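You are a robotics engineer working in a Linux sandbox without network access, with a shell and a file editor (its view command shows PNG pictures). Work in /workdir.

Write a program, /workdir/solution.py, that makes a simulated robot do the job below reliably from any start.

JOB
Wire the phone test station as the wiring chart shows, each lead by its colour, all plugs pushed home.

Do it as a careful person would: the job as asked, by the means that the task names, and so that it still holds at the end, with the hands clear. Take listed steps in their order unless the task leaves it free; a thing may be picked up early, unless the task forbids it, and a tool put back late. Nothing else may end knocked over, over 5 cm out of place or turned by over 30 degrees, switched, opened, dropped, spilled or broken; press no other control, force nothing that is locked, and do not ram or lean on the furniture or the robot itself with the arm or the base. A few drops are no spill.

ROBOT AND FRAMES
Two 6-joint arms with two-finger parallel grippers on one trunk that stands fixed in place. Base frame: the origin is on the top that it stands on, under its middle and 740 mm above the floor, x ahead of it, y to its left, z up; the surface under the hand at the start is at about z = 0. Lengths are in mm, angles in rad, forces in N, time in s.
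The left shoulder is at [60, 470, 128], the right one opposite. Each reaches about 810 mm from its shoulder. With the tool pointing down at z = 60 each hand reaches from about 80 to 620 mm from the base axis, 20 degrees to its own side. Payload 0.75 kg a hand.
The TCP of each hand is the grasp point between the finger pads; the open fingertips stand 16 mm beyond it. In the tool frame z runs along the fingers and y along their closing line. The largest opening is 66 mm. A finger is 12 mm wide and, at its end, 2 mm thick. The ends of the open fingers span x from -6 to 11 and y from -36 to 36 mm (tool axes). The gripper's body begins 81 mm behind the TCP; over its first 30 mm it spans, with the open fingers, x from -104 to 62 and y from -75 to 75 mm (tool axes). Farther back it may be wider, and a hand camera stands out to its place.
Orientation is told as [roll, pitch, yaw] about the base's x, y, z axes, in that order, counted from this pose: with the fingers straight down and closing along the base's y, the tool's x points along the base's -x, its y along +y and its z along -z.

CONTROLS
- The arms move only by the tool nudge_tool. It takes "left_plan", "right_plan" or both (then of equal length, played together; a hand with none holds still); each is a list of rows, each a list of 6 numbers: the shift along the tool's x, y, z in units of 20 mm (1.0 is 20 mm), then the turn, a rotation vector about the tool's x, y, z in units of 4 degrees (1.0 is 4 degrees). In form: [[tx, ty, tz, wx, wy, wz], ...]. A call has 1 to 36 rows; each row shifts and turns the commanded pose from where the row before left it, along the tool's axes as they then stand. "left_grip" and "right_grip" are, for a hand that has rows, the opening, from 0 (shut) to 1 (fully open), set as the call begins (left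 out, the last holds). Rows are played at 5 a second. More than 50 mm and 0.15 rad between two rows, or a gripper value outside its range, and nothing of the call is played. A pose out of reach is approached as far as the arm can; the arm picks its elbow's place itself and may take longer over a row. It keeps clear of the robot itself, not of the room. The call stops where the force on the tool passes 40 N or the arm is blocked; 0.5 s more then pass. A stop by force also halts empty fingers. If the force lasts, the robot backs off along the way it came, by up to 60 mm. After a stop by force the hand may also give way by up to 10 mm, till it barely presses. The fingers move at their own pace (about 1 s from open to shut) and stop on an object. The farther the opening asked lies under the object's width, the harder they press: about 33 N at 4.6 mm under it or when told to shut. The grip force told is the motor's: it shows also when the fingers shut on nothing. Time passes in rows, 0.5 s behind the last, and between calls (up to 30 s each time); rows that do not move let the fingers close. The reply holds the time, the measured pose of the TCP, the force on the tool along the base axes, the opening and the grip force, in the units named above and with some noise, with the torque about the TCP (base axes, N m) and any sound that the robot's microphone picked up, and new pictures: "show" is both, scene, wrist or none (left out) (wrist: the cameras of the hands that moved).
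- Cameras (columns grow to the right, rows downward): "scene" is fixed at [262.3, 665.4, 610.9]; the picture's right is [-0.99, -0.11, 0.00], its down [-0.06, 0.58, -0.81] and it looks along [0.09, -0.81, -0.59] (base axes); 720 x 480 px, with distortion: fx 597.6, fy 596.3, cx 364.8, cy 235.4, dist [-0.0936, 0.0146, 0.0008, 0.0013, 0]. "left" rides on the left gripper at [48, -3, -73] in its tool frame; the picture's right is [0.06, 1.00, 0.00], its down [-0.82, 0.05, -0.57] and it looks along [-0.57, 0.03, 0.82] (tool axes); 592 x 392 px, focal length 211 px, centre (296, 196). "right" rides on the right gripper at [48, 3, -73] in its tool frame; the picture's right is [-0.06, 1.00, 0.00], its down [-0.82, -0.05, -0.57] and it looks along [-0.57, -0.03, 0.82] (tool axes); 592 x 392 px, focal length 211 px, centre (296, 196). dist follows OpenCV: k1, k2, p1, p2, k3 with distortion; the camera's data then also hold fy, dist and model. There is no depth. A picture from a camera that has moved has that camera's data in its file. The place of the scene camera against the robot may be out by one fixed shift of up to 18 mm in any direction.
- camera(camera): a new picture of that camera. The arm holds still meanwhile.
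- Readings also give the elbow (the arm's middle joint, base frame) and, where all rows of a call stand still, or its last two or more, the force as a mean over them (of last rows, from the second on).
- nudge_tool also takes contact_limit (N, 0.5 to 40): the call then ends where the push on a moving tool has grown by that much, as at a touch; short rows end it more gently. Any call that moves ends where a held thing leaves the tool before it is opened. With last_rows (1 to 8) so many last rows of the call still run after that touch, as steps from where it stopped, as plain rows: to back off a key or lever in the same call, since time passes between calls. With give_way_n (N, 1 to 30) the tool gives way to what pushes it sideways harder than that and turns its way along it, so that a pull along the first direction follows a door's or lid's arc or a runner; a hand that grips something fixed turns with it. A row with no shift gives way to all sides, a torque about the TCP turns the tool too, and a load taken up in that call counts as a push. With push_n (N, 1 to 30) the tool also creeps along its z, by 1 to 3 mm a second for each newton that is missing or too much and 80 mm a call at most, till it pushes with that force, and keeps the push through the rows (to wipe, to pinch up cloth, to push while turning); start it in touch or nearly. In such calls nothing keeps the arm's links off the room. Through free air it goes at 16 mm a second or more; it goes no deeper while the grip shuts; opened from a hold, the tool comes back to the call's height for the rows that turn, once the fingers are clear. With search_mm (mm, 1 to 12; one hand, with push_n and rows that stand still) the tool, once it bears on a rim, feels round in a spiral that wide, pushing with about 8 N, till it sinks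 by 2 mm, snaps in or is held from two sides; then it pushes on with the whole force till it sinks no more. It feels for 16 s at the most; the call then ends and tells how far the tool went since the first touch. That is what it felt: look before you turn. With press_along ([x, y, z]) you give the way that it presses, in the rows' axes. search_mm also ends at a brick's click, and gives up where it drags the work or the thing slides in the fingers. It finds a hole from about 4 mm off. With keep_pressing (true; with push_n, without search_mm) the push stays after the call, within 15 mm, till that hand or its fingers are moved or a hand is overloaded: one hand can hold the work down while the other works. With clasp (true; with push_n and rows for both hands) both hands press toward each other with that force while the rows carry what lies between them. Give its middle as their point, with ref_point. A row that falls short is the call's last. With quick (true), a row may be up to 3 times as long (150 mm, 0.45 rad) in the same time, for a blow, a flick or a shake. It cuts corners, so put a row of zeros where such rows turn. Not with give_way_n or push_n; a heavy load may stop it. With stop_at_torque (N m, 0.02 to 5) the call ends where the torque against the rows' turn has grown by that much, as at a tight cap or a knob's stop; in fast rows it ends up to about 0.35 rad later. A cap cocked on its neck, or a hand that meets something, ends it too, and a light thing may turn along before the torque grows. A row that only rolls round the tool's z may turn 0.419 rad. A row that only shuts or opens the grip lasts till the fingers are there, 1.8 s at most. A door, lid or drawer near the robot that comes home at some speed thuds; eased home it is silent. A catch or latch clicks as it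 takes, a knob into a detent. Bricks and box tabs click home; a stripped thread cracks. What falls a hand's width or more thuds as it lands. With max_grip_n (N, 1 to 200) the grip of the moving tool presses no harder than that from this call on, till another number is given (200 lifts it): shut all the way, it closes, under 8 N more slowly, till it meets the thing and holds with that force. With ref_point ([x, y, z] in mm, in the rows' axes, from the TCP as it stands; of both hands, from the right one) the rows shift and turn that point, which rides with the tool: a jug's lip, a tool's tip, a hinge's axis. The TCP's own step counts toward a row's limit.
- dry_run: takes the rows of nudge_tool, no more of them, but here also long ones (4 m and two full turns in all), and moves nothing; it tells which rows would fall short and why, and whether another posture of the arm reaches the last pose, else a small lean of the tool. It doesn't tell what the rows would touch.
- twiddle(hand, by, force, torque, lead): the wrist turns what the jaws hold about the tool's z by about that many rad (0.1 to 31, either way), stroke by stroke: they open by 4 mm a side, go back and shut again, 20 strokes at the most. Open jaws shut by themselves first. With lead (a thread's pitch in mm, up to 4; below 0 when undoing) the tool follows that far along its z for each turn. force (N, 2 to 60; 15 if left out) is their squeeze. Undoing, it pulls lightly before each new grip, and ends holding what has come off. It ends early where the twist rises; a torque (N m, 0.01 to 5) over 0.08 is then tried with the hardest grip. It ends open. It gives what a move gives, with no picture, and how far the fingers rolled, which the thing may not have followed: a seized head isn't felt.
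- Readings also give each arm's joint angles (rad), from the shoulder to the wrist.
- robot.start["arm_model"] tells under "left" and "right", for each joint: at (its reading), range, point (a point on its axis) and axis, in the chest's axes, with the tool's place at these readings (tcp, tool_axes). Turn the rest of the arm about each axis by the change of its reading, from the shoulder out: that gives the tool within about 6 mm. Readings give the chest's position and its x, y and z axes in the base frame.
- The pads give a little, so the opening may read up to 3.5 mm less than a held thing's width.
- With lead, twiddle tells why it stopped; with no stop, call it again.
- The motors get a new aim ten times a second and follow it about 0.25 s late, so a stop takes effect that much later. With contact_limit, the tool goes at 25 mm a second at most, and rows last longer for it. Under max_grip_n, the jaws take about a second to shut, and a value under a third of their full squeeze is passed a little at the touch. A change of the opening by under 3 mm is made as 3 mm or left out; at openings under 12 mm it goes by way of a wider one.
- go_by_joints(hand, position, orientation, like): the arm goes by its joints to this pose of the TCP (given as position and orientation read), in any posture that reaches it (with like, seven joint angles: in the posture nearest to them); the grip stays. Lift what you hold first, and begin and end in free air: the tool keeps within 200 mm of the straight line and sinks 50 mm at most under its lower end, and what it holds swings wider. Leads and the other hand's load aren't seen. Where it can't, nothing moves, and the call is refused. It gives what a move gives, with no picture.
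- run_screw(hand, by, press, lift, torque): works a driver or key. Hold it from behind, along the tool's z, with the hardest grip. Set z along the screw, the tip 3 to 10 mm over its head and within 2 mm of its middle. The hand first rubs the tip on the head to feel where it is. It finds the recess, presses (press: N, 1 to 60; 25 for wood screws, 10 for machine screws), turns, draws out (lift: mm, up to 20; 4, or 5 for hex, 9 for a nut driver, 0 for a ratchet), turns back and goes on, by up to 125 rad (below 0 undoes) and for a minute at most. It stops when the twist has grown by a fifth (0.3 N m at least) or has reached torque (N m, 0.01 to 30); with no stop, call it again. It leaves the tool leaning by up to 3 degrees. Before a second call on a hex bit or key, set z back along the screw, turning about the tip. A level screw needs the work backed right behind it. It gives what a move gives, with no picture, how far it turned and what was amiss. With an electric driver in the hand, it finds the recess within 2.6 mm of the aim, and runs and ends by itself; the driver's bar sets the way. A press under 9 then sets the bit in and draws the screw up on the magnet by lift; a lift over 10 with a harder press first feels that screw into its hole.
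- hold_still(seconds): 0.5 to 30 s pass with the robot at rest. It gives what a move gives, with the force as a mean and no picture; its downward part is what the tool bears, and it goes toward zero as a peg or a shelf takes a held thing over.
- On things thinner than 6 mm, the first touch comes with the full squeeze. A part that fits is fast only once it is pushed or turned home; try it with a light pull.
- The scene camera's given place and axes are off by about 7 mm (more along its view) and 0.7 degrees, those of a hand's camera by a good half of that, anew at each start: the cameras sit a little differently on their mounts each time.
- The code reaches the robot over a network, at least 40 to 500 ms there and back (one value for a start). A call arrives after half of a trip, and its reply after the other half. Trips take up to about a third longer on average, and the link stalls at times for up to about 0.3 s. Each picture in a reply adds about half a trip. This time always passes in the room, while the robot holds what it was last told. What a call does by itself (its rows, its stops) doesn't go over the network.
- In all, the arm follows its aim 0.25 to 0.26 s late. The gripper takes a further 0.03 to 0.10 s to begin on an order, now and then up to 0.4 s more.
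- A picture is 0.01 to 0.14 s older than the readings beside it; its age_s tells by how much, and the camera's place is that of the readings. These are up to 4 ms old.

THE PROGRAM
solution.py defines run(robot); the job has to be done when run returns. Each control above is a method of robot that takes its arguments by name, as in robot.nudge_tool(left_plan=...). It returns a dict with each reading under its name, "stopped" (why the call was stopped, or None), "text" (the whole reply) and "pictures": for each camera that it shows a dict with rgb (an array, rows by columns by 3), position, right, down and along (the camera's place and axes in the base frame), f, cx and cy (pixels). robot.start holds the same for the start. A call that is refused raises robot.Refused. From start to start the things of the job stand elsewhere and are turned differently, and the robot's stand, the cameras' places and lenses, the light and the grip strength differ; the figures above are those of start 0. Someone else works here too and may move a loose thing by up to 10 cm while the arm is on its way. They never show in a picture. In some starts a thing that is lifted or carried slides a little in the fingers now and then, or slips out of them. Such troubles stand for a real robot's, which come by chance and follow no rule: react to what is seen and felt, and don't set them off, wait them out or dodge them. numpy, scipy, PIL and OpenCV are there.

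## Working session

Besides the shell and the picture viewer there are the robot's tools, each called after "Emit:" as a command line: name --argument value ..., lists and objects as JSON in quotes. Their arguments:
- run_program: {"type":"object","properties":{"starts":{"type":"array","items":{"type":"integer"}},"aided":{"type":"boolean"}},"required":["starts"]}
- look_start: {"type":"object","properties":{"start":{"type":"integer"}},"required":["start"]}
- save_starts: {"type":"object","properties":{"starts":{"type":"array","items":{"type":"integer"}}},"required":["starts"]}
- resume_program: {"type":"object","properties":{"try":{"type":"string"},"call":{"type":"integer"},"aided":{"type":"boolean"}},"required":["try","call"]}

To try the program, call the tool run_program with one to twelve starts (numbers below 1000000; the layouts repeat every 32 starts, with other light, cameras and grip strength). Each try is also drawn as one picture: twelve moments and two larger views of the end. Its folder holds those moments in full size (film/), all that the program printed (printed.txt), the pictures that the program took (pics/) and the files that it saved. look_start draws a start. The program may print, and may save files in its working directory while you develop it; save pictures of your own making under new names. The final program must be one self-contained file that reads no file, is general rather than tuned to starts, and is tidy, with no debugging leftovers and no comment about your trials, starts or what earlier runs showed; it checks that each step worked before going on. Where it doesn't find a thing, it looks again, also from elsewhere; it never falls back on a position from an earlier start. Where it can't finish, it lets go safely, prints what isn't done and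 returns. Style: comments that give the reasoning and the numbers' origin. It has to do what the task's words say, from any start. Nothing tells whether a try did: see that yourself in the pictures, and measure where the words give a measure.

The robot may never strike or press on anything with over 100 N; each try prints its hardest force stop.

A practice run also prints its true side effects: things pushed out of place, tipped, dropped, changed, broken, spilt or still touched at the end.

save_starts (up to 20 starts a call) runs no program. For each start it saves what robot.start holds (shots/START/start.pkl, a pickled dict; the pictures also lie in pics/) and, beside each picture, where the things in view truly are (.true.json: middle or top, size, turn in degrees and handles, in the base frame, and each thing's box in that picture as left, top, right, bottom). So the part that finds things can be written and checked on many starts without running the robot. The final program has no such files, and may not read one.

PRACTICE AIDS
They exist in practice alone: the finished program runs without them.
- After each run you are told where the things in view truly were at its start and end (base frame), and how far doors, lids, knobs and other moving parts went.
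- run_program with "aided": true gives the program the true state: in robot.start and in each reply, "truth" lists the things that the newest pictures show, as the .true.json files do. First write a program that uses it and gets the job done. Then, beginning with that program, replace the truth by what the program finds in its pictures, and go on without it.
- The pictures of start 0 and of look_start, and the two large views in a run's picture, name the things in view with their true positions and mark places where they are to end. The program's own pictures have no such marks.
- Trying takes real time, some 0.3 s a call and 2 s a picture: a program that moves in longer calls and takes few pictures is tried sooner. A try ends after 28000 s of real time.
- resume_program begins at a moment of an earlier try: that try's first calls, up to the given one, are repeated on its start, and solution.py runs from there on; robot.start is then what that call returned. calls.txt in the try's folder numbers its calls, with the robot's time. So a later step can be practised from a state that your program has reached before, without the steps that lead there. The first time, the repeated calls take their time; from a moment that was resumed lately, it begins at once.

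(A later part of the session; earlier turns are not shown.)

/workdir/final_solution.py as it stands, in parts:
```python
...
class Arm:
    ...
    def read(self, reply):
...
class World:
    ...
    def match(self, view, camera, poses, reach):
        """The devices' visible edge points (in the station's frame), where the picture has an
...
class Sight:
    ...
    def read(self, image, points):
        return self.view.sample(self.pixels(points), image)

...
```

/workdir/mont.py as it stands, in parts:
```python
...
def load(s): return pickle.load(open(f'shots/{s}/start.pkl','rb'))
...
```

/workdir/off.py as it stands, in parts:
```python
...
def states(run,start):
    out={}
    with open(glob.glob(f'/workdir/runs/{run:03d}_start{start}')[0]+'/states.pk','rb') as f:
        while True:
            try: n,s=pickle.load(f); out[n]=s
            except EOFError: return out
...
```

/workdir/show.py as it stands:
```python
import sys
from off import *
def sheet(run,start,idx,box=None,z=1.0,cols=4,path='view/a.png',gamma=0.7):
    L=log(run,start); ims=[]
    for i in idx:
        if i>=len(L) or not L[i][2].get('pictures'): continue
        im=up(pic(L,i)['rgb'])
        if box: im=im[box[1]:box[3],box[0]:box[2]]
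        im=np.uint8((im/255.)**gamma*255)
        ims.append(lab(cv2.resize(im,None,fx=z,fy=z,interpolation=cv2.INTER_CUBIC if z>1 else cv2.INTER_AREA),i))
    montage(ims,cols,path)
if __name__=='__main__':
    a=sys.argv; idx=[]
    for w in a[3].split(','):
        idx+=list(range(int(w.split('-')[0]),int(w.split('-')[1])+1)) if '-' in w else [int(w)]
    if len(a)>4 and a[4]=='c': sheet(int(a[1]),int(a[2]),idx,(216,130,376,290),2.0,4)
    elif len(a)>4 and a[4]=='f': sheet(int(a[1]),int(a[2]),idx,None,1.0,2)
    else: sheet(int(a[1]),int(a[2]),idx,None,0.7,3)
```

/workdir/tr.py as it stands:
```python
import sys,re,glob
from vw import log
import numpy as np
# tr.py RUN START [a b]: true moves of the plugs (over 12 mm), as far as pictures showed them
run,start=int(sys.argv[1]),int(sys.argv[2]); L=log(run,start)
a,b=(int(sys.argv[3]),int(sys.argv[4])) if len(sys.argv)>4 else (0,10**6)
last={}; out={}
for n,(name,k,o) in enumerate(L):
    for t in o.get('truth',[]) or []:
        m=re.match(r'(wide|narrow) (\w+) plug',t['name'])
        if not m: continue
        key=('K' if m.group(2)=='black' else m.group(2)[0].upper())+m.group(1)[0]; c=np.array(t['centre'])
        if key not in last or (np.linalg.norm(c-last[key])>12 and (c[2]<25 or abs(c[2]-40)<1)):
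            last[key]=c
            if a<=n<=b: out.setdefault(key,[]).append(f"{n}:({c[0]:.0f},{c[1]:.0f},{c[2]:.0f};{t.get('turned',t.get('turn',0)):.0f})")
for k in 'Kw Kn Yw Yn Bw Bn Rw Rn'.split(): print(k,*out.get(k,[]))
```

Emit:
run_program --starts '[300,332,364,292,324,310,342,311,343,316,314,312]' --aided true

```text
start 300: the program ran to its end; ended at 1045 s after 432 calls; force stops 0; side effects: none; picture: runs/046_start300/film.png
truly, at the start (base frame, mm): yellow test lead middle [269.0, 45.0, 3.0]; wide yellow plug middle [385.0, 6.0, 5.0], turned -126.0 degrees; narrow yellow plug middle [342.0, -50.0, 4.0], turned -125.0 degrees; black test lead middle [278.0, 125.0, 3.0]; wide black plug middle [368.0, 205.0, 5.0], turned -65.0 degrees; narrow black plug middle [398.0, 142.0, 4.0], turned -65.0 degrees; red test lead middle [165.0, -195.0, 2.0]; wide red plug middle [281.0, -231.0, 5.0], turned -124.0 degrees; narrow red plug middle [240.0, -289.0, 4.0], turned -124.0 degrees; blue test lead middle [217.0, -77.0, 2.0]; wide blue plug middle [335.0, -103.0, 5.0], turned -119.0 degrees; narrow blue plug middle [300.0, -164.0, 4.0], turned -119.0 degrees; wiring chart middle [667.0, -74.0, 162.0], turned -91.0 degrees
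truly, at the end (base frame, mm): yellow test lead middle [326.0, 142.0, 22.0]; wide yellow plug middle [430.0, 98.0, 40.0], turned -90.0 degrees; narrow yellow plug middle [429.0, 185.0, 40.0], turned -90.0 degrees; black test lead middle [344.0, -58.0, 30.0]; wide black plug middle [430.0, 42.0, 40.0], turned 90.0 degrees; narrow black plug middle [429.0, -150.0, 40.0], turned 90.0 degrees; red test lead middle [347.0, -128.0, 34.0]; wide red plug middle [430.0, -241.0, 40.0], turned -91.0 degrees; narrow red plug middle [429.0, -50.0, 40.0], turned -90.0 degrees; blue test lead middle [325.0, -322.0, 21.0]; wide blue plug middle [430.0, -365.0, 40.0], turned -90.0 degrees; narrow blue plug middle [429.0, -289.0, 40.0], turned -90.0 degrees; yellow cloth middle [381.0, 523.0, 25.0], its own corners [[423.0, 411.0, 3.0], [407.0, 519.0, 11.0], [269.0, 598.0, 3.0], [467.0, 587.0, 3.0]], 27% lying open
home 8 calls 432

start 332: the program ran to its end; ended at 1134 s after 499 calls; force stops 0; side effects: none; picture: runs/046_start332/film.png
truly, at the start (base frame, mm): yellow test lead middle [269.0, 45.0, 3.0]; wide yellow plug middle [385.0, 5.0, 5.0], turned -126.0 degrees; narrow yellow plug middle [342.0, -50.0, 4.0], turned -125.0 degrees; black test lead middle [278.0, 125.0, 3.0]; wide black plug middle [368.0, 205.0, 5.0], turned -65.0 degrees; narrow black plug middle [398.0, 142.0, 4.0], turned -65.0 degrees; red test lead middle [165.0, -195.0, 2.0]; wide red plug middle [280.0, -232.0, 5.0], turned -124.0 degrees; narrow red plug middle [240.0, -289.0, 4.0], turned -124.0 degrees; blue test lead middle [217.0, -77.0, 2.0]; wide blue plug middle [335.0, -103.0, 5.0], turned -119.0 degrees; narrow blue plug middle [300.0, -164.0, 4.0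], turned -119.0 degrees; wiring chart middle [667.0, -74.0, 162.0], turned -91.0 degrees
truly, at the end (base frame, mm): yellow test lead middle [326.0, 142.0, 22.0]; wide yellow plug middle [430.0, 98.0, 40.0], turned -90.0 degrees; narrow yellow plug middle [429.0, 185.0, 40.0], turned -90.0 degrees; black test lead middle [324.0, -58.0, 24.0]; wide black plug middle [430.0, 42.0, 40.0], turned -90.0 degrees; narrow black plug middle [429.0, -150.0, 40.0], turned -90.0 degrees; red test lead middle [348.0, -132.0, 31.0]; wide red plug middle [430.0, -241.0, 40.0], turned -90.0 degrees; narrow red plug middle [429.0, -50.0, 40.0], turned -90.0 degrees; blue test lead middle [325.0, -325.0, 21.0]; wide blue plug middle [430.0, -365.0, 40.0], turned -90.0 degrees; narrow blue plug middle [429.0, -289.0, 40.0], turned -90.0 degrees; yellow cloth middle [382.0, 523.0, 25.0], its own corners [[423.0, 411.0, 3.0], [407.0, 519.0, 11.0], [269.0, 598.0, 3.0], [467.0, 587.0, 3.0]], 27% lying open
home 8 calls 499

start 364: the program ran to its end; ended at 1649 s after 701 calls; force stops 0; side effects: st black lead wide is still touched; picture: runs/046_start364/film.png
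truly, at the start (base frame, mm): yellow test lead middle [269.0, 45.0, 3.0]; wide yellow plug middle [385.0, 6.0, 5.0], turned -126.0 degrees; narrow yellow plug middle [342.0, -50.0, 4.0], turned -125.0 degrees; black test lead middle [278.0, 125.0, 3.0]; wide black plug middle [368.0, 205.0, 5.0], turned -65.0 degrees; narrow black plug middle [398.0, 142.0, 4.0], turned -65.0 degrees; red test lead middle [165.0, -195.0, 2.0]; wide red plug middle [281.0, -231.0, 5.0], turned -124.0 degrees; narrow red plug middle [240.0, -289.0, 4.0], turned -124.0 degrees; blue test lead middle [217.0, -77.0, 2.0]; wide blue plug middle [335.0, -103.0, 5.0], turned -119.0 degrees; narrow blue plug middle [300.0, -164.0, 4.0], turned -119.0 degrees; wiring chart middle [667.0, -74.0, 162.0], turned -91.0 degrees
truly, at the end (base frame, mm): yellow test lead middle [326.0, 142.0, 22.0]; wide yellow plug middle [430.0, 98.0, 40.0], turned -91.0 degrees; narrow yellow plug middle [429.0, 185.0, 40.0], turned -90.0 degrees; black test lead middle [264.0, -144.0, 22.0]; wide black plug middle [215.0, -85.0, 9.0], turned 97.0 degrees; narrow black plug middle [429.0, -150.0, 40.0], turned 90.0 degrees; red test lead middle [349.0, -126.0, 32.0]; wide red plug middle [430.0, -241.0, 40.0], turned -91.0 degrees; narrow red plug middle [429.0, -50.0, 40.0], turned -90.0 degrees; blue test lead middle [328.0, -323.0, 18.0]; wide blue plug middle [431.0, -365.0, 40.0], turned -90.0 degrees; narrow blue plug middle [429.0, -289.0, 40.0], turned -90.0 degrees; yellow cloth middle [381.0, 523.0, 25.0], its own corners [[423.0, 411.0, 3.0], [407.0, 519.0, 11.0], [269.0, 598.0, 3.0], [467.0, 587.0, 3.0]], 27% lying open
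cut short

start 292: the program ran to its end; ended at 664 s after 323 calls; force stops 0; side effects: none; picture: runs/046_start292/film.png
truly, at the start (base frame, mm): yellow test lead middle [147.0, 99.0, 2.0]; wide yellow plug middle [266.0, 124.0, 5.0], turned -95.0 degrees; narrow yellow plug middle [258.0, 55.0, 4.0], turned -95.0 degrees; black test lead middle [173.0, 273.0, 2.0]; wide black plug middle [287.0, 316.0, 5.0], turned -86.0 degrees; narrow black plug middle [290.0, 246.0, 4.0], turned -86.0 degrees; red test lead middle [168.0, -203.0, 2.0]; wide red plug middle [285.0, -171.0, 5.0], turned -92.0 degrees; narrow red plug middle [282.0, -241.0, 4.0], turned -92.0 degrees; blue test lead middle [78.0, 83.0, 3.0]; wide blue plug middle [199.0, 82.0, 5.0], turned -108.0 degrees; narrow blue plug middle [177.0, 14.0, 4.0], turned -105.0 degrees; wiring chart middle [575.0, 80.0, 162.0], turned -92.0 degrees
truly, at the end (base frame, mm): yellow test lead middle [226.0, 235.0, 21.0]; wide yellow plug middle [330.0, 198.0, 39.0], turned -90.0 degrees; narrow yellow plug middle [329.0, 285.0, 41.0], turned -90.0 degrees; black test lead middle [224.0, 46.0, 19.0]; wide black plug middle [330.0, 142.0, 39.0], turned -90.0 degrees; narrow black plug middle [329.0, -50.0, 40.0], turned -90.0 degrees; red test lead middle [244.0, -49.0, 25.0]; wide red plug middle [330.0, -141.0, 40.0], turned -90.0 degrees; narrow red plug middle [329.0, 50.0, 40.0], turned -90.0 degrees; blue test lead middle [226.0, -216.0, 22.0]; wide blue plug middle [330.0, -265.0, 40.0], turned -90.0 degrees; narrow blue plug middle [329.0, -189.0, 41.0], turned -90.0 degrees; yellow cloth middle [281.0, 623.0, 25.0], its own corners [[323.0, 511.0, 3.0], [307.0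, 619.0, 11.0], [169.0, 698.0, 3.0], [367.0, 687.0, 3.0]], 27% lying open
home 8 calls 323

start 324: the program ran to its end; ended at 799 s after 310 calls; force stops 0; side effects: none; picture: runs/046_start324/film.png
truly, at the start (base frame, mm): yellow test lead middle [147.0, 99.0, 2.0]; wide yellow plug middle [266.0, 124.0, 5.0], turned -95.0 degrees; narrow yellow plug middle [258.0, 55.0, 4.0], turned -95.0 degrees; black test lead middle [173.0, 273.0, 2.0]; wide black plug middle [287.0, 316.0, 5.0], turned -86.0 degrees; narrow black plug middle [290.0, 246.0, 4.0], turned -86.0 degrees; red test lead middle [168.0, -203.0, 2.0]; wide red plug middle [285.0, -171.0, 5.0], turned -92.0 degrees; narrow red plug middle [282.0, -241.0, 4.0], turned -92.0 degrees; blue test lead middle [78.0, 83.0, 3.0]; wide blue plug middle [199.0, 82.0, 5.0], turned -108.0 degrees; narrow blue plug middle [177.0, 14.0, 4.0], turned -105.0 degrees; wiring chart middle [575.0, 80.0, 162.0], turned -92.0 degrees
truly, at the end (base frame, mm): yellow test lead middle [226.0, 239.0, 22.0]; wide yellow plug middle [330.0, 198.0, 40.0], turned -90.0 degrees; narrow yellow plug middle [329.0, 285.0, 40.0], turned -90.0 degrees; black test lead middle [224.0, 46.0, 19.0]; wide black plug middle [330.0, 142.0, 40.0], turned -90.0 degrees; narrow black plug middle [329.0, -50.0, 40.0], turned -91.0 degrees; red test lead middle [244.0, -49.0, 24.0]; wide red plug middle [330.0, -141.0, 40.0], turned -91.0 degrees; narrow red plug middle [329.0, 50.0, 40.0], turned -90.0 degrees; blue test lead middle [226.0, -217.0, 21.0]; wide blue plug middle [330.0, -265.0, 39.0], turned -91.0 degrees; narrow blue plug middle [329.0, -189.0, 40.0], turned -90.0 degrees; yellow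 cloth middle [282.0, 623.0, 25.0], its own corners [[323.0, 511.0, 3.0], [307.0, 619.0, 11.0], [169.0, 698.0, 3.0], [367.0, 687.0, 3.0]], 27% lying open
home 8 calls 310

start 310: the program ran to its end; ended at 1275 s after 603 calls; force stops 0; side effects: none; picture: runs/046_start310/film.png
truly, at the start (base frame, mm): yellow test lead middle [141.0, 118.0, 4.0]; wide yellow plug middle [243.0, 178.0, 5.0], turned -74.0 degrees; narrow yellow plug middle [261.0, 111.0, 4.0], turned -74.0 degrees; black test lead middle [111.0, 235.0, 2.0]; wide black plug middle [189.0, 328.0, 5.0], turned -56.0 degrees; narrow black plug middle [226.0, 269.0, 4.0], turned -56.0 degrees; red test lead middle [75.0, -163.0, 2.0]; wide red plug middle [193.0, -132.0, 5.0], turned -92.0 degrees; narrow red plug middle [189.0, -202.0, 4.0], turned -92.0 degrees; blue test lead middle [-13.0, 131.0, 2.0]; wide blue plug middle [108.0, 129.0, 5.0], turned -108.0 degrees; narrow blue plug middle [86.0, 62.0, 4.0], turned -108.0 degrees; wiring chart middle [527.0, 144.0, 162.0], turned -92.0 degrees; yellow cloth middle [232.0, 673.0, 25.0], its own corners [[273.0, 561.0, 3.0], [257.0, 669.0, 11.0], [119.0, 748.0, 3.0], [317.0, 737.0, 3.0]], 27% lying open; power bank shell middle [215.0, -825.0, 17.0], turned 0.0 degrees
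truly, at the end (base frame, mm): yellow test lead middle [258.0, 235.0, 37.0]; wide yellow plug middle [280.0, 248.0, 40.0], turned 90.0 degrees; narrow yellow plug middle [279.0, 335.0, 40.0], turned -91.0 degrees; black test lead middle [184.0, 104.0, 21.0]; wide black plug middle [280.0, 192.0, 40.0], turned -90.0 degrees; narrow black plug middle [279.0, 0.0, 40.0], turned -91.0 degrees; red test lead middle [241.0, 64.0, 30.0]; wide red plug middle [280.0, -90.0, 40.0], turned -93.0 degrees; narrow red plug middle [279.0, 100.0, 40.0], turned -90.0 degrees; blue test lead middle [175.0, -168.0, 21.0]; wide blue plug middle [280.0, -215.0, 40.0], turned -90.0 degrees; narrow blue plug middle [279.0, -139.0, 39.0], turned -90.0 degrees; yellow cloth middle [232.0, 673.0, 25.0], its own corners [[273.0, 561.0, 3.0], [257.0, 669.0, 11.0], [119.0, 748.0, 3.0], [317.0, 737.0, 3.0]], 27% lying open; wiring chart middle [527.0, 144.0, 162.0], turned -92.0 degrees
home 8 calls 603

start 342: the program ran to its end; ended at 725 s after 335 calls; force stops 0; side effects: none; picture: runs/046_start342/film.png
truly, at the start (base frame, mm): yellow test lead middle [141.0, 118.0, 4.0]; wide yellow plug middle [243.0, 178.0, 5.0], turned -74.0 degrees; narrow yellow plug middle [261.0, 111.0, 4.0], turned -74.0 degrees; black test lead middle [111.0, 235.0, 2.0]; wide black plug middle [189.0, 328.0, 5.0], turned -56.0 degrees; narrow black plug middle [226.0, 269.0, 4.0], turned -56.0 degrees; red test lead middle [75.0, -163.0, 2.0]; wide red plug middle [193.0, -132.0, 5.0], turned -92.0 degrees; narrow red plug middle [189.0, -202.0, 4.0], turned -92.0 degrees; blue test lead middle [-13.0, 131.0, 2.0]; wide blue plug middle [108.0, 129.0, 5.0], turned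 -108.0 degrees; narrow blue plug middle [86.0, 62.0, 4.0], turned -108.0 degrees; yellow cloth middle [232.0, 673.0, 25.0], its own corners [[273.0, 561.0, 3.0], [257.0, 669.0, 11.0], [119.0, 748.0, 3.0], [317.0, 737.0, 3.0]], 27% lying open; wiring chart middle [527.0, 144.0, 162.0], turned -92.0 degrees; power bank shell middle [215.0, -825.0, 17.0], turned 0.0 degrees
truly, at the end (base frame, mm): yellow test lead middle [189.0, 255.0, 23.0]; wide yellow plug middle [280.0, 248.0, 40.0], turned -90.0 degrees; narrow yellow plug middle [279.0, 335.0, 40.0], turned -90.0 degrees; black test lead middle [180.0, 122.0, 21.0]; wide black plug middle [280.0, 192.0, 40.0], turned -90.0 degrees; narrow black plug middle [279.0, 1.0, 40.0], turned -93.0 degrees; red test lead middle [200.0, 7.0, 22.0]; wide red plug middle [280.0, -91.0, 40.0], turned -91.0 degrees; narrow red plug middle [279.0, 100.0, 40.0], turned -88.0 degrees; blue test lead middle [175.0, -173.0, 21.0]; wide blue plug middle [280.0, -215.0, 40.0], turned -90.0 degrees; narrow blue plug middle [279.0, -139.0, 40.0], turned -90.0 degrees; yellow cloth middle [232.0, 673.0, 25.0], its own corners [[273.0, 561.0, 3.0], [257.0, 669.0, 11.0], [119.0, 748.0, 3.0], [317.0, 737.0, 3.0]], 27% lying open; wiring chart middle [527.0, 144.0, 162.0], turned -92.0 degrees
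home 8 calls 335

start 311: the program ran to its end; ended at 793 s after 372 calls; force stops 0; side effects: none; picture: runs/046_start311/film.png
truly, at the start (base frame, mm): yellow test lead middle [64.0, 101.0, 3.0]; wide yellow plug middle [184.0, 77.0, 5.0], turned -118.0 degrees; narrow yellow plug middle [148.0, 16.0, 5.0], turned -118.0 degrees; black test lead middle [108.0, 192.0, 2.0]; wide black plug middle [229.0, 202.0, 5.0], turned -102.0 degrees; narrow black plug middle [213.0, 134.0, 4.0], turned -102.0 degrees; red test lead middle [83.0, -267.0, 2.0]; wide red plug middle [164.0, -177.0, 5.0], turned -59.0 degrees; narrow red plug middle [199.0, -237.0, 4.0], turned -59.0 degrees; blue test lead middle [156.0, 9.0, 2.0]; wide blue plug middle [278.0, 10.0, 5.0], turned -107.0 degrees; narrow blue plug middle [256.0, -57.0, 4.0], turned -107.0 degrees; wiring chart middle [515.0, 5.0, 162.0], turned -95.0 degrees
truly, at the end (base frame, mm): yellow test lead middle [176.0, 189.0, 21.0]; wide yellow plug middle [280.0, 148.0, 39.0], turned -90.0 degrees; narrow yellow plug middle [279.0, 235.0, 40.0], turned -89.0 degrees; black test lead middle [174.0, -5.0, 22.0]; wide black plug middle [280.0, 92.0, 41.0], turned -90.0 degrees; narrow black plug middle [279.0, -100.0, 40.0], turned -90.0 degrees; red test lead middle [195.0, -98.0, 23.0]; wide red plug middle [280.0, -191.0, 40.0], turned -91.0 degrees; narrow red plug middle [279.0, 0.0, 40.0], turned -90.0 degrees; blue test lead middle [178.0, -264.0, 17.0]; wide blue plug middle [280.0, -315.0, 39.0], turned -90.0 degrees; narrow blue plug middle [279.0, -239.0, 40.0], turned -90.0 degrees
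home 8 calls 372

start 343: the program ran to its end; ended at 835 s after 368 calls; force stops 0; side effects: none; picture: runs/046_start343/film.png
truly, at the start (base frame, mm): yellow test lead middle [64.0, 101.0, 3.0]; wide yellow plug middle [184.0, 77.0, 5.0], turned -118.0 degrees; narrow yellow plug middle [148.0, 16.0, 5.0], turned -118.0 degrees; black test lead middle [108.0, 192.0, 2.0]; wide black plug middle [229.0, 202.0, 5.0], turned -102.0 degrees; narrow black plug middle [213.0, 134.0, 4.0], turned -102.0 degrees; red test lead middle [83.0, -267.0, 2.0]; wide red plug middle [164.0, -177.0, 5.0], turned -59.0 degrees; narrow red plug middle [199.0, -237.0, 4.0], turned -59.0 degrees; blue test lead middle [156.0, 9.0, 2.0]; wide blue plug middle [278.0, 10.0, 5.0], turned -107.0 degrees; narrow blue plug middle [256.0, -57.0, 4.0], turned -107.0 degrees; wiring chart middle [515.0, 5.0, 162.0], turned -95.0 degrees
truly, at the end (base frame, mm): yellow test lead middle [176.0, 189.0, 22.0]; wide yellow plug middle [280.0, 148.0, 40.0], turned -90.0 degrees; narrow yellow plug middle [279.0, 235.0, 40.0], turned -90.0 degrees; black test lead middle [174.0, -4.0, 21.0]; wide black plug middle [280.0, 92.0, 40.0], turned -90.0 degrees; narrow black plug middle [279.0, -99.0, 40.0], turned -91.0 degrees; red test lead middle [195.0, -98.0, 23.0]; wide red plug middle [280.0, -191.0, 40.0], turned -91.0 degrees; narrow red plug middle [279.0, 0.0, 40.0], turned -89.0 degrees; blue test lead middle [178.0, -268.0, 15.0]; wide blue plug middle [280.0, -315.0, 39.0], turned -90.0 degrees; narrow blue plug middle [279.0, -239.0, 40.0], turned -90.0 degrees
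home 8 calls 368

start 316: the program ran to its end; ended at 720 s after 338 calls; force stops 0; side effects: none; picture: runs/046_start316/film.png
truly, at the start (base frame, mm): yellow test lead middle [203.0, 24.0, 2.0]; wide yellow plug middle [314.0, 58.0, 5.0], turned -82.0 degrees; narrow yellow plug middle [322.0, -11.0, 4.0], turned -82.0 degrees; black test lead middle [189.0, 231.0, 2.0]; wide black plug middle [310.0, 228.0, 5.0], turned -108.0 degrees; narrow black plug middle [287.0, 162.0, 4.0], turned -108.0 degrees; red test lead middle [181.0, -276.0, 2.0]; wide red plug middle [262.0, -185.0, 5.0], turned -59.0 degrees; narrow red plug middle [298.0, -246.0, 4.0], turned -59.0 degrees; blue test lead middle [108.0, -83.0, 2.0]; wide blue plug middle [212.0, -21.0, 5.0], turned -76.0 degrees; narrow blue plug middle [228.0, -89.0, 4.0], turned -76.0 degrees; wiring chart middle [614.0, 32.0, 162.0], turned -90.0 degrees
truly, at the end (base frame, mm): yellow test lead middle [276.0, 201.0, 23.0]; wide yellow plug middle [380.0, 148.0, 40.0], turned -90.0 degrees; narrow yellow plug middle [379.0, 235.0, 40.0], turned -90.0 degrees; black test lead middle [300.0, -6.0, 23.0]; wide black plug middle [380.0, 92.0, 40.0], turned 90.0 degrees; narrow black plug middle [379.0, -100.0, 40.0], turned 89.0 degrees; red test lead middle [291.0, -98.0, 28.0]; wide red plug middle [380.0, -191.0, 40.0], turned -91.0 degrees; narrow red plug middle [379.0, 0.0, 40.0], turned -90.0 degrees; blue test lead middle [275.0, -271.0, 22.0]; narrow blue plug middle [379.0, -239.0, 40.0], turned -90.0 degrees
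home 8 calls 338

start 314: the program ran to its end; ended at 1359 s after 701 calls; force stops 0; side effects: st black lead wide is still touched; picture: runs/046_start314/film.png
truly, at the start (base frame, mm): yellow test lead middle [246.0, 4.0, 2.0]; wide yellow plug middle [333.0, 58.0, 5.0], turned -53.0 degrees; narrow yellow plug middle [374.0, 2.0, 4.0], turned -53.0 degrees; black test lead middle [217.0, 254.0, 2.0]; wide black plug middle [335.0, 225.0, 5.0], turned -121.0 degrees; narrow black plug middle [298.0, 165.0, 4.0], turned -121.0 degrees; red test lead middle [209.0, -231.0, 2.0]; wide red plug middle [327.0, -202.0, 5.0], turned -93.0 degrees; narrow red plug middle [322.0, -272.0, 4.0], turned -93.0 degrees; blue test lead middle [173.0, -58.0, 2.0]; wide blue plug middle [295.0, -62.0, 5.0], turned -109.0 degrees; narrow blue plug middle [271.0, -128.0, 4.0], turned -109.0 degrees; wiring chart middle [609.0, -51.0, 162.0], turned -87.0 degrees
truly, at the end (base frame, mm): yellow test lead middle [301.0, 122.0, 35.0]; wide yellow plug middle [380.0, 147.0, 40.0], turned -86.0 degrees; narrow yellow plug middle [379.0, 235.0, 40.0], turned -89.0 degrees; black test lead middle [235.0, -44.0, 21.0]; wide black plug middle [284.0, 44.0, 51.0], turned -90.0 degrees; narrow black plug middle [379.0, -100.0, 40.0], turned -90.0 degrees; red test lead middle [290.0, -99.0, 31.0]; wide red plug middle [380.0, -191.0, 40.0], turned -91.0 degrees; narrow red plug middle [379.0, 0.0, 40.0], turned -90.0 degrees; blue test lead middle [276.0, -270.0, 21.0]; wide blue plug middle [381.0, -315.0, 40.0], turned -90.0 degrees; narrow blue plug middle [379.0, -239.0, 40.0], turned -90.0 degrees; wiring chart middle [609.0, -51.0, 162.0],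 turned -87.0 degrees
cut short

start 312: the program ran to its end; ended at 773 s after 331 calls; force stops 0; side effects: none; picture: runs/046_start312/film.png
truly, at the start (base frame, mm): yellow test lead middle [252.0, 36.0, 3.0]; wide yellow plug middle [330.0, 130.0, 5.0], turned -57.0 degrees; narrow yellow plug middle [368.0, 71.0, 4.0], turned -57.0 degrees; black test lead middle [243.0, 307.0, 2.0]; wide black plug middle [360.0, 270.0, 5.0], turned -125.0 degrees; narrow black plug middle [317.0, 214.0, 4.0], turned -125.0 degrees; red test lead middle [205.0, -233.0, 2.0]; wide red plug middle [286.0, -143.0, 5.0], turned -59.0 degrees; narrow red plug middle [321.0, -204.0, 4.0], turned -59.0 degrees; blue test lead middle [272.0, -54.0, 4.0]; wide blue plug middle [363.0, -6.0, 5.0], turned -60.0 degrees; narrow blue plug middle [397.0, -67.0, 4.0], turned -60.0 degrees; wiring chart middle [658.0, 72.0, 162.0], turned -92.0 degrees
truly, at the end (base frame, mm): yellow test lead middle [325.0, 242.0, 21.0]; wide yellow plug middle [430.0, 198.0, 40.0], turned -90.0 degrees; narrow yellow plug middle [429.0, 285.0, 40.0], turned -90.0 degrees; black test lead middle [324.0, 46.0, 20.0]; wide black plug middle [430.0, 142.0, 40.0], turned -90.0 degrees; narrow black plug middle [429.0, -49.0, 40.0], turned -92.0 degrees; red test lead middle [344.0, -48.0, 26.0]; wide red plug middle [430.0, -141.0, 40.0], turned -91.0 degrees; narrow red plug middle [429.0, 50.0, 40.0], turned -90.0 degrees; blue test lead middle [365.0, -175.0, 21.0]; narrow blue plug middle [429.0, -189.0, 40.0], turned -90.0 degrees
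home 8 calls 331
```

```bash
cd /workdir; cp -r src src_run046; python3 sm.py 46 300 332 364 314 310 | fold -w 230
```

```text
== 300 | S black/yellow yellow/black| 21 Y>READER c0 UNLINK| S black/yellow| PASS blue red -326| 49 B>IN c0 P shift| 67 B>POWER c0 !78 the plug sits too askew in the| 84 B>POWER c0 +| 108 R>OUT c0 +| PASS black yellow -87| 139 K>p
ink c0 shift| 157 K>pink c0 w12.8| 173 K>pink c0 w6.7| 192 K>pink c2 w13.0| 203 K>pink c1 +| 242 K>PHONE c145 P shift !247 the plug isn't where it was| 250 K>PHONE c131 P shift w7.8| 268 K>PHONE c1 P shift| 286 Y>READER c0 +| 311 
Y>battery c0 +| 334 K>PHONE c1 +| 361 R>green c18 - +| 395 B>IN c0 +| I 423 PHONE 0.39 0.1 0| I 424 PHONE 0.4 0.1 0| I 425 PHONE 0.22 -0.1 0
== 310 | S yellow/blue| PASS yellow black 368| 21 Y>READER c0 P shift| 39 Y>battery c0 P shift| PASS blue red -233| 46 B>IN c0 P shift| 66 B>POWER c0 P shift| 85 R>OUT c0 +| 107 R>green c0 shift| 123 R>green c0 +| 147 B>POWER c0 -
 +| 179 B>IN c0 shift| 195 B>IN c0 +| 220 K>pink c0 +| 244 K>PHONE c0 +| 275 Y>READER c0 !275 no hand can take the lead where| 276 Y>battery c0 +| 310 Y>READER c78| 326 Y>READER c200 w7.8 shift-CABLE| 361 Y>it c0 !363 the cable is
n't where it was| I 369 pink 0.0 8.0 -11| I 370 pink 0.02 4.1 -3| I 371 pink 0.02 3.9 -5| 382 K>pink c38 +| 407 Y>READER c76 shift !412 the arm can't get there| 415 Y>READER c66 shift w17.7| 431 Y>READER c2 w7.8| 449 Y>READER c43 
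-| I 478 READER 0.49 2.4 1| I 479 READER 0.4 9.2 2| I 480 READER 0.5 5.7 1| I 498 battery 0.76 1.5 5| I 515 READER 0.5 1.6 0| I 516 READER 0.46 7.3 1| I 517 READER 0.49 4.4 0| I 535 PHONE 0.3 8.0 2| I 536 PHONE 0.23 10.4 0| I 537 
PHONE 0.25 5.0 3| I 562 READER 0.64 3.1 1| I 563 READER 0.54 3.0 1| I 564 READER 0.58 3.2 1| I 580 PHONE 0.45 0.8 1| I 581 PHONE 0.41 0.5 0| I 582 PHONE 0.3 0.3 2| I 594 PHONE 0.48 0.9 1| I 595 PHONE 0.3 0.5 1| I 596 PHONE 0.33 0.
5 1
== 314 | S | PASS blue red -309| 20 B>IN c0 P shift| 39 B>POWER c0 +| 62 R>OUT c0 +| PASS black yellow -35| 90 K>pink c0 shift| 107 K>pink c0 +| 132 K>PHONE c0 P shift| 149 K>PHONE c126 P shift w16.8| 174 Y>battery c0 shift| 191 Y
>battery c0 +| 219 Y>READER c0 +| 257 K>PHONE c333 w16.8| 268 K>PHONE c230 w2.4 !277 the fingers are 2.4 mm apart on| 280 K>PHONE c128 shift| 295 K>PHONE c81 w17.4| 311 K>PHONE c152 w9.6| 329 K>PHONE c80 !333 the plug isn't where 
it was| 336 K>PHONE c49 shift w17.1| 351 K>PHONE c0 !365 the plug doesn't sit well in the| 371 K>PHONE c79 !385 the plug doesn't sit well in the| 391 K>PHONE c60 !395 the plug isn't where it was| 399 R>green c0 +| 422 B>IN c0 +| I
 448 battery 0.9 2.5 11| 471 K>PHONE c72 w16.8| 485 K>PHONE c48 !501 the plug doesn't sit well in the| 507 K>PHONE c67 !519 the plug sits too askew in the| 525 K>PHONE c81 !539 the plug doesn't sit well in the| 545 K>PHONE c61 w14
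.7| 557 K>PHONE c65 !573 the plug doesn't sit well in the| 579 K>PHONE c65 w15.0 !592 stopped in row 7 (left hand): the| 602 K>PHONE c0 !616 the plug doesn't sit well in the| 622 K>PHONE c27 !637 the plug doesn't sit well in the| 
643 K>PHONE c25 w15.3 !657 the plug doesn't sit well in the| I 663 battery 0.91 2.6 12| I 678 READER 0.97 1.5 3| 687 K>PHONE c57 !701 the plug doesn't sit well in the
== 332 | S black/yellow yellow/black| 21 Y>READER c0 UNLINK| S black/yellow| PASS blue red -324| 50 B>IN c0 P shift| 70 B>POWER c0 +| 95 R>OUT c0 +| PASS black yellow -86| 123 K>pink c0 shift| 142 K>pink c0 w12.9| 155 K>pink c0 w1
3.1| 170 K>pink c0 w6.9| 188 K>pink c0 w6.9| 204 K>pink c0 w13.3| 220 K>pink c5 w0.0 !229 the fingers are 0.0 mm apart on| 262 Y>READER c0 +| 285 Y>battery c0 +| 333 K>PHONE c0 shift| 351 K>PHONE c0 shift| 370 K>PHONE c0 +| 396 K>
pink c70 !408 the plug doesn't sit well in the| 414 K>pink c0 +| 438 R>green c73 +| 461 B>IN c0 +| I 490 PHONE 0.3 -0.0 0| I 491 PHONE 0.39 0.2 0| I 492 PHONE 0.21 -0.0 2
== 364 | S black/yellow yellow/black| 21 Y>READER c0 UNLINK| S black/yellow| PASS blue red -325| 49 B>IN c0 P shift| 68 B>POWER c0 +| 92 R>OUT c0 +| PASS black yellow -86| 125 K>pink c0 shift| 142 K>pink c0 +| 169 K>PHONE c57 P sh
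ift w17.9| 185 K>PHONE c79 P shift w8.0| 206 Y>READER c0 +| 229 Y>battery c0 +| 251 K>PHONE c0 shift w8.0| 268 K>PHONE c0 w8.0| 282 K>PHONE c0 w8.0| 296 K>PHONE c0 w8.0| 313 K>PHONE c0 w8.0| 334 K>PHONE c161 w8.0| 353 K>PHONE c95 
shift w8.0| 370 K>PHONE c1 shift w8.0| 388 K>PHONE c0 w8.0| 405 K>PHONE c11 w8.0| 421 R>green c24 +| 450 B>IN c0 +| 487 K>PHONE c39 w8.0| 505 K>PHONE c169 !509 the plug isn't where it was shift-CABLE| 536 K>it c0 w2.6| I 555 IN 0.
89 2.2 -5 shift-CABLE| 595 K>it c0 w2.6| I 612 IN 0.84 1.3 -4| 627 K>PHONE c263 shift !631 something is in the fingers' way| 634 K>PHONE c203 shift-CABLE w1.9| 651 K>PHONE c0 shift !655 something is in the fingers' way| 659 K>PHON
E c0 shift w7.8| 684 K>PHONE c0 w8.0| 698 K>PHONE c0
```

```bash
cd /workdir && python3 tr.py 46 314 0 400 | head -4 | fold -w 230; python3 show.py 46 314 90,107,132,149,174,191,219,257,280,311,351,371
```

```text
Kw 0:(335,225,5;0) 100:(321,194,10;0) 101:(312,163,5;0) 117:(307,151,5;0) 119:(299,141,5;0) 143:(240,-38,21;0) 145:(238,-38,6;0) 147:(264,-12,5;0) 164:(209,-99,15;0) 185:(245,-8,6;0) 186:(250,22,5;0) 201:(278,124,6;0) 203:(291,148
,5;0) 208:(299,158,6;0) 290:(289,68,22;0) 292:(287,66,8;0) 294:(283,90,15;0) 325:(312,70,18;0) 328:(299,73,19;0) 347:(288,30,23;0) 354:(294,40,16;0) 369:(289,50,22;0) 375:(293,59,15;0) 388:(288,42,23;0) 394:(294,50,16;0)
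Kn 0:(298,165,4;0) 101:(283,-69,18;0) 103:(282,-68,6;0) 120:(368,-99,40;0)
Yw 0:(333,58,5;0) 161:(298,55,13;0) 163:(298,-67,7;0) 185:(296,-81,9;0) 186:(280,-52,5;0) 201:(293,14,6;0) 202:(306,24,5;0) 204:(323,34,5;0) 231:(354,148,40;0) 234:(373,148,40;0)
Yn 0:(374,2,4;0) 162:(319,-25,9;0) 163:(299,-28,4;0) 187:(283,78,15;0) 189:(298,84,5;0) 229:(379,235,40;0)
```

View /workdir/view/a.png

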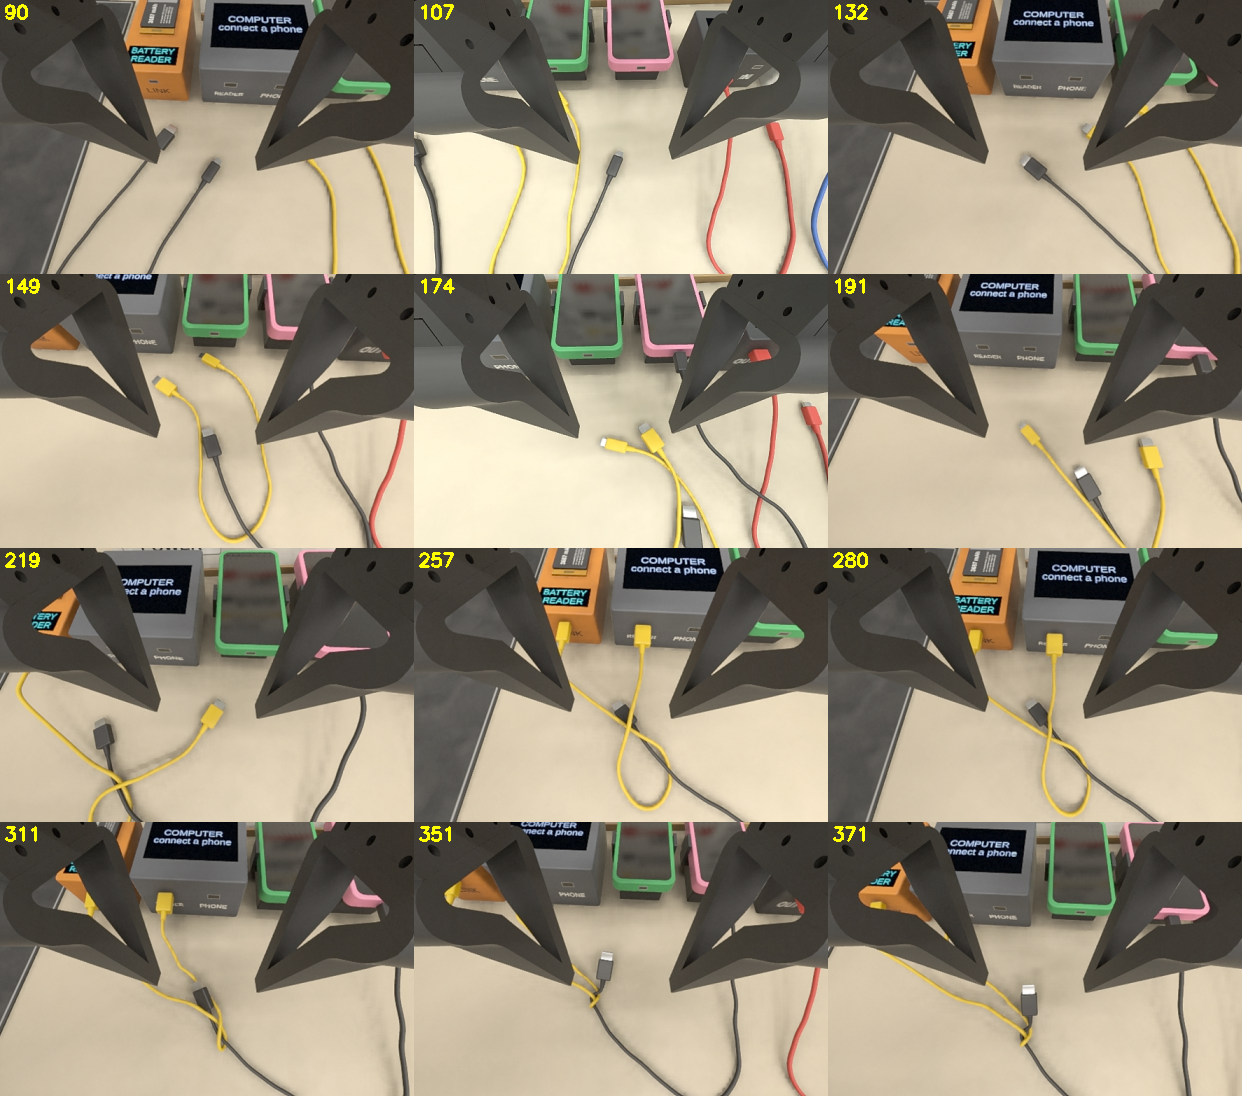

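```bash
cd /workdir && cat > lay.py <<'E'
import json,glob,re,numpy as np,pickle,collections
runs=collections.defaultdict(list)
for d in sorted(glob.glob('runs/0[34]*_start*')):
    if int(d[5:8]) in (31,37,38,43,44,45,46) : runs[int(d.split('start')[1])%32].append(d)
for s in range(32):
    T={}
    for c in('scene','left','right'):
        d=json.load(open(f'shots/{s}/pics/000_{c}.true.json')); d=d if isinstance(d,list) else d.get('things',d)
        T.update({t['name']:t for t in d})
    with open(runs[s][-1]+'/states.pk','rb') as f:
        for _ in range(15): k,st=pickle.load(f)
    x,g=st['world']['state'][:2]
    P=lambda n:T[n+' plug']['centre'] if n+' plug' in T else [0,0,0]
    yw,yn,kw,kn=P('wide yellow'),P('narrow yellow'),P('wide black'),P('narrow black')
    res=[]
    for d in runs[s]:
        N=open(d+'/notes.txt').read().split('\n')
        ps=[l.split()[1][0].upper().replace('B','K') for l in N if l.startswith(('pass black','pass yellow'))]
        n=[sum(bool(re.match(r'\d+ '+c,l)) for l in N) for c in('black','yellow')]
        res.append(f"{ps[0]}{n[0]}/{n[1]}")
    print(f"{s:2d} st({x:.0f},{g:.0f}) Yn {yn[0]-x:4.0f},{yn[1]-g:4.0f} h{T.get('narrow yellow plug',{}).get('yaw',0)+90:4.0f} Ymid {T['yellow test lead']['centre'][1]-g:4.0f} | Kw {kw[0]-x:4.0f},{kw[1]-g:4.0f} abs {kw[1]:.0f} h{T.get('wide black plug',{}).get('yaw',0)+90:4.0f} |",*res)
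E
python3 lay.py
```

```text
 0 st(444,-38) Yn -117,  36 h  -9 Ymid   88 | Kw  -53, 242 abs 204 h   8 | Y3/4
 1 st(338,9) Yn -102,  51 h  -3 Ymid   92 | Kw  -68, 290 abs 299 h -18 | K3/2
 2 st(344,14) Yn  -56,  79 h -10 Ymid  133 | Kw  -56, 285 abs 299 h  -8 | K3/2
 3 st(340,9) Yn -123,  83 h  14 Ymid   90 | Kw  -61, 326 abs 335 h  -7 | K3/3
 4 st(340,11) Yn  -82,  44 h  -5 Ymid   88 | Kw  -53, 305 abs 316 h   4 | K3/2 Y2/19 K3/2 Y2/4 K3/2
 5 st(442,7) Yn -137,  60 h -18 Ymid  130 | Kw  -73, 285 abs 292 h  31 | Y4/4 Y4/4
 6 st(390,57) Yn -122,  62 h -20 Ymid  135 | Kw -110, 237 abs 294 h -15 | K3/2 K3/2
 7 st(342,10) Yn  -80,  66 h -30 Ymid  154 | Kw  -59, 289 abs 299 h -17 | K3/2 K3/2
 8 st(388,56) Yn  -52,  15 h  16 Ymid   17 | Kw  -56, 227 abs 283 h -26 | Y2/3 Y2/3
 9 st(342,61) Yn -126,  55 h -25 Ymid  135 | Kw  -79, 245 abs 306 h  -5 | K3/2 K4/2
10 st(395,-36) Yn  -79,   4 h   6 Ymid   25 | Kw  -68, 215 abs 179 h -30 | Y3/3 Y3/3
11 st(343,12) Yn  -85,  55 h -34 Ymid  148 | Kw  -89, 283 abs 295 h  -4 | K3/2 K3/2 K3/2 K3/2
12 st(440,-92) Yn  -98,  42 h -35 Ymid  137 | Kw  -72, 297 abs 205 h  25 | K9/3 K6/3 K8/3 K24/3 K10/3 K20/6 K9/3 K12/3 K24/3
13 st(339,11) Yn  -73,  12 h  26 Ymid   -8 | Kw  -94, 260 abs 271 h  16 | Y2/4 Y2/4
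14 st(337,9) Yn -119,  76 h -27 Ymid  156 | Kw  -98, 275 abs 284 h -11 | K3/2 K3/2
15 st(291,9) Yn -123,  32 h -19 Ymid  103 | Kw  -56, 316 abs 325 h  19 | Y2/7 Y2/6
16 st(345,11) Yn  -96,  37 h   7 Ymid   57 | Kw -111, 244 abs 255 h  -2 | K3/2 K3/2
17 st(443,-38) Yn -114,  82 h -29 Ymid  163 | Kw  -75, 256 abs 218 h  -4 | K4/3 K4/3
18 st(440,13) Yn  -58,  17 h -26 Ymid  100 | Kw  -67, 224 abs 237 h -16 | K3/2
19 st(395,11) Yn -130,  49 h -28 Ymid  134 | Kw  -84, 293 abs 304 h -14 | K3/2
20 st(439,10) Yn -147,  19 h  -5 Ymid   82 | Kw  -97, 238 abs 248 h -36 | Y4/3 Y3/3 Y3/3
21 st(441,12) Yn  -66,  51 h -16 Ymid  115 | Kw  -67, 225 abs 237 h -35 | Y2/3
22 st(292,65) Yn  -31,  46 h  16 Ymid   53 | Kw -103, 263 abs 328 h  34 | Y2/10 Y2/5 Y2/7 Y2/8 Y2/5 Y3/11 Y2/4
23 st(292,-38) Yn -144,  54 h -28 Ymid  139 | Kw  -63, 240 abs 202 h -12 | Y3/4 Y3/4 Y4/4 Y3/4 Y3/4 Y3/4 Y3/4
24 st(445,9) Yn  -77,  62 h  33 Ymid   27 | Kw  -85, 260 abs 269 h -35 | K5/3 K9/3 K6/3 K4/3 K24/3 K4/4 K4/4 K4/4
25 st(340,-40) Yn  -77,  65 h  28 Ymid   41 | Kw  -85, 290 abs 250 h  31 | K4/2 K4/2
26 st(388,-42) Yn  -14,  43 h  37 Ymid   46 | Kw  -53, 267 abs 225 h -31 | K5/3 K25/3
27 st(339,11) Yn  -85,  17 h  11 Ymid   29 | Kw  -74, 214 abs 225 h   0 | K3/3 K3/2
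28 st(394,-39) Yn  -72,  28 h   8 Ymid   63 | Kw  -84, 267 abs 228 h -18 | K5/2 K6/2
29 st(341,11) Yn -109,  33 h  -1 Ymid   70 | Kw -105, 213 abs 224 h  13 | K4/2 K4/2
30 st(386,-41) Yn -102,  84 h -17 Ymid  150 | Kw  -82, 282 abs 241 h -31 | Y3/5
31 st(393,-34) Yn -112,  32 h -10 Ymid   86 | Kw -106, 229 abs 195 h   4 | Y3/3
```

```bash
cd /workdir && python3 tr.py 46 364 0 430 | head -2 | fold -w 230; grep -n "tip\|spot" runs/046_start364/notes.txt | head -30 | cut -d: -f2 | tr '\n' ';' | fold -w 230; python3 show.py 46 364 142,169,185,251,268,282,296,313,334,370,388,405
```

```text
Kw 0:(368,205,5;0) 135:(356,196,9;0) 136:(341,190,5;0) 152:(335,156,9;0) 180:(303,-88,23;0) 182:(302,-87,9;0) 184:(313,-68,10;0) 198:(303,-119,24;0) 200:(307,-125,9;0) 201:(314,-89,10;0) 264:(317,-11,18;0) 265:(315,1,9;0) 279:(303
,52,19;0) 281:(296,53,9;0) 292:(359,83,24;0) 294:(357,83,10;0) 309:(360,-116,18;0) 311:(374,-114,9;0) 324:(274,-183,18;0) 327:(283,-126,10;0) 346:(189,-228,23;0) 348:(217,-160,10;0) 366:(301,-264,20;0) 367:(263,-215,9;0) 383:(330,
-294,22;0) 385:(286,-271,9;0) 399:(358,-328,21;0) 401:(363,-337,12;0) 403:(279,-259,9;0) 416:(366,-332,22;0) 418:(367,-335,9;0)
Kn 0:(398,142,4;0) 136:(309,-98,23;0) 137:(307,-96,8;0) 150:(321,-90,5;0) 157:(419,-150,40;0)
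   spot [ 269. -362.] 0;   spot [304. -98.] -46;   spot [301. -86.] -23;   spot [ 301. -116.] -23;   tip 2 -40;   spot [316. -16.] 0;   tip 3 52;   spot [301.  44.] 0;   tip 4 40;   spot [361.  74.] 0;   tip 2 40;   spot [ 364. -1
12.] -46;   tip 2 -40;   spot [ 274. -187.] -46;   tip 1 0;   spot [ 195. -226.] 0;   tip 4 -52;   spot [ 300. -271.] 0;   tip 7 52;   spot [ 330. -301.] 0;   tip 7 52;   spot [ 361. -331.] 0;   tip 2 -40;   spot [ 364. -337.] -46
;   tip 1 0;   spot [ 332. -371.] -23;   tip 3 -40;   spot [196. -76.] 0;   spot [ 181. -151.] 0;   spot [ 181. -151.] 0;
```

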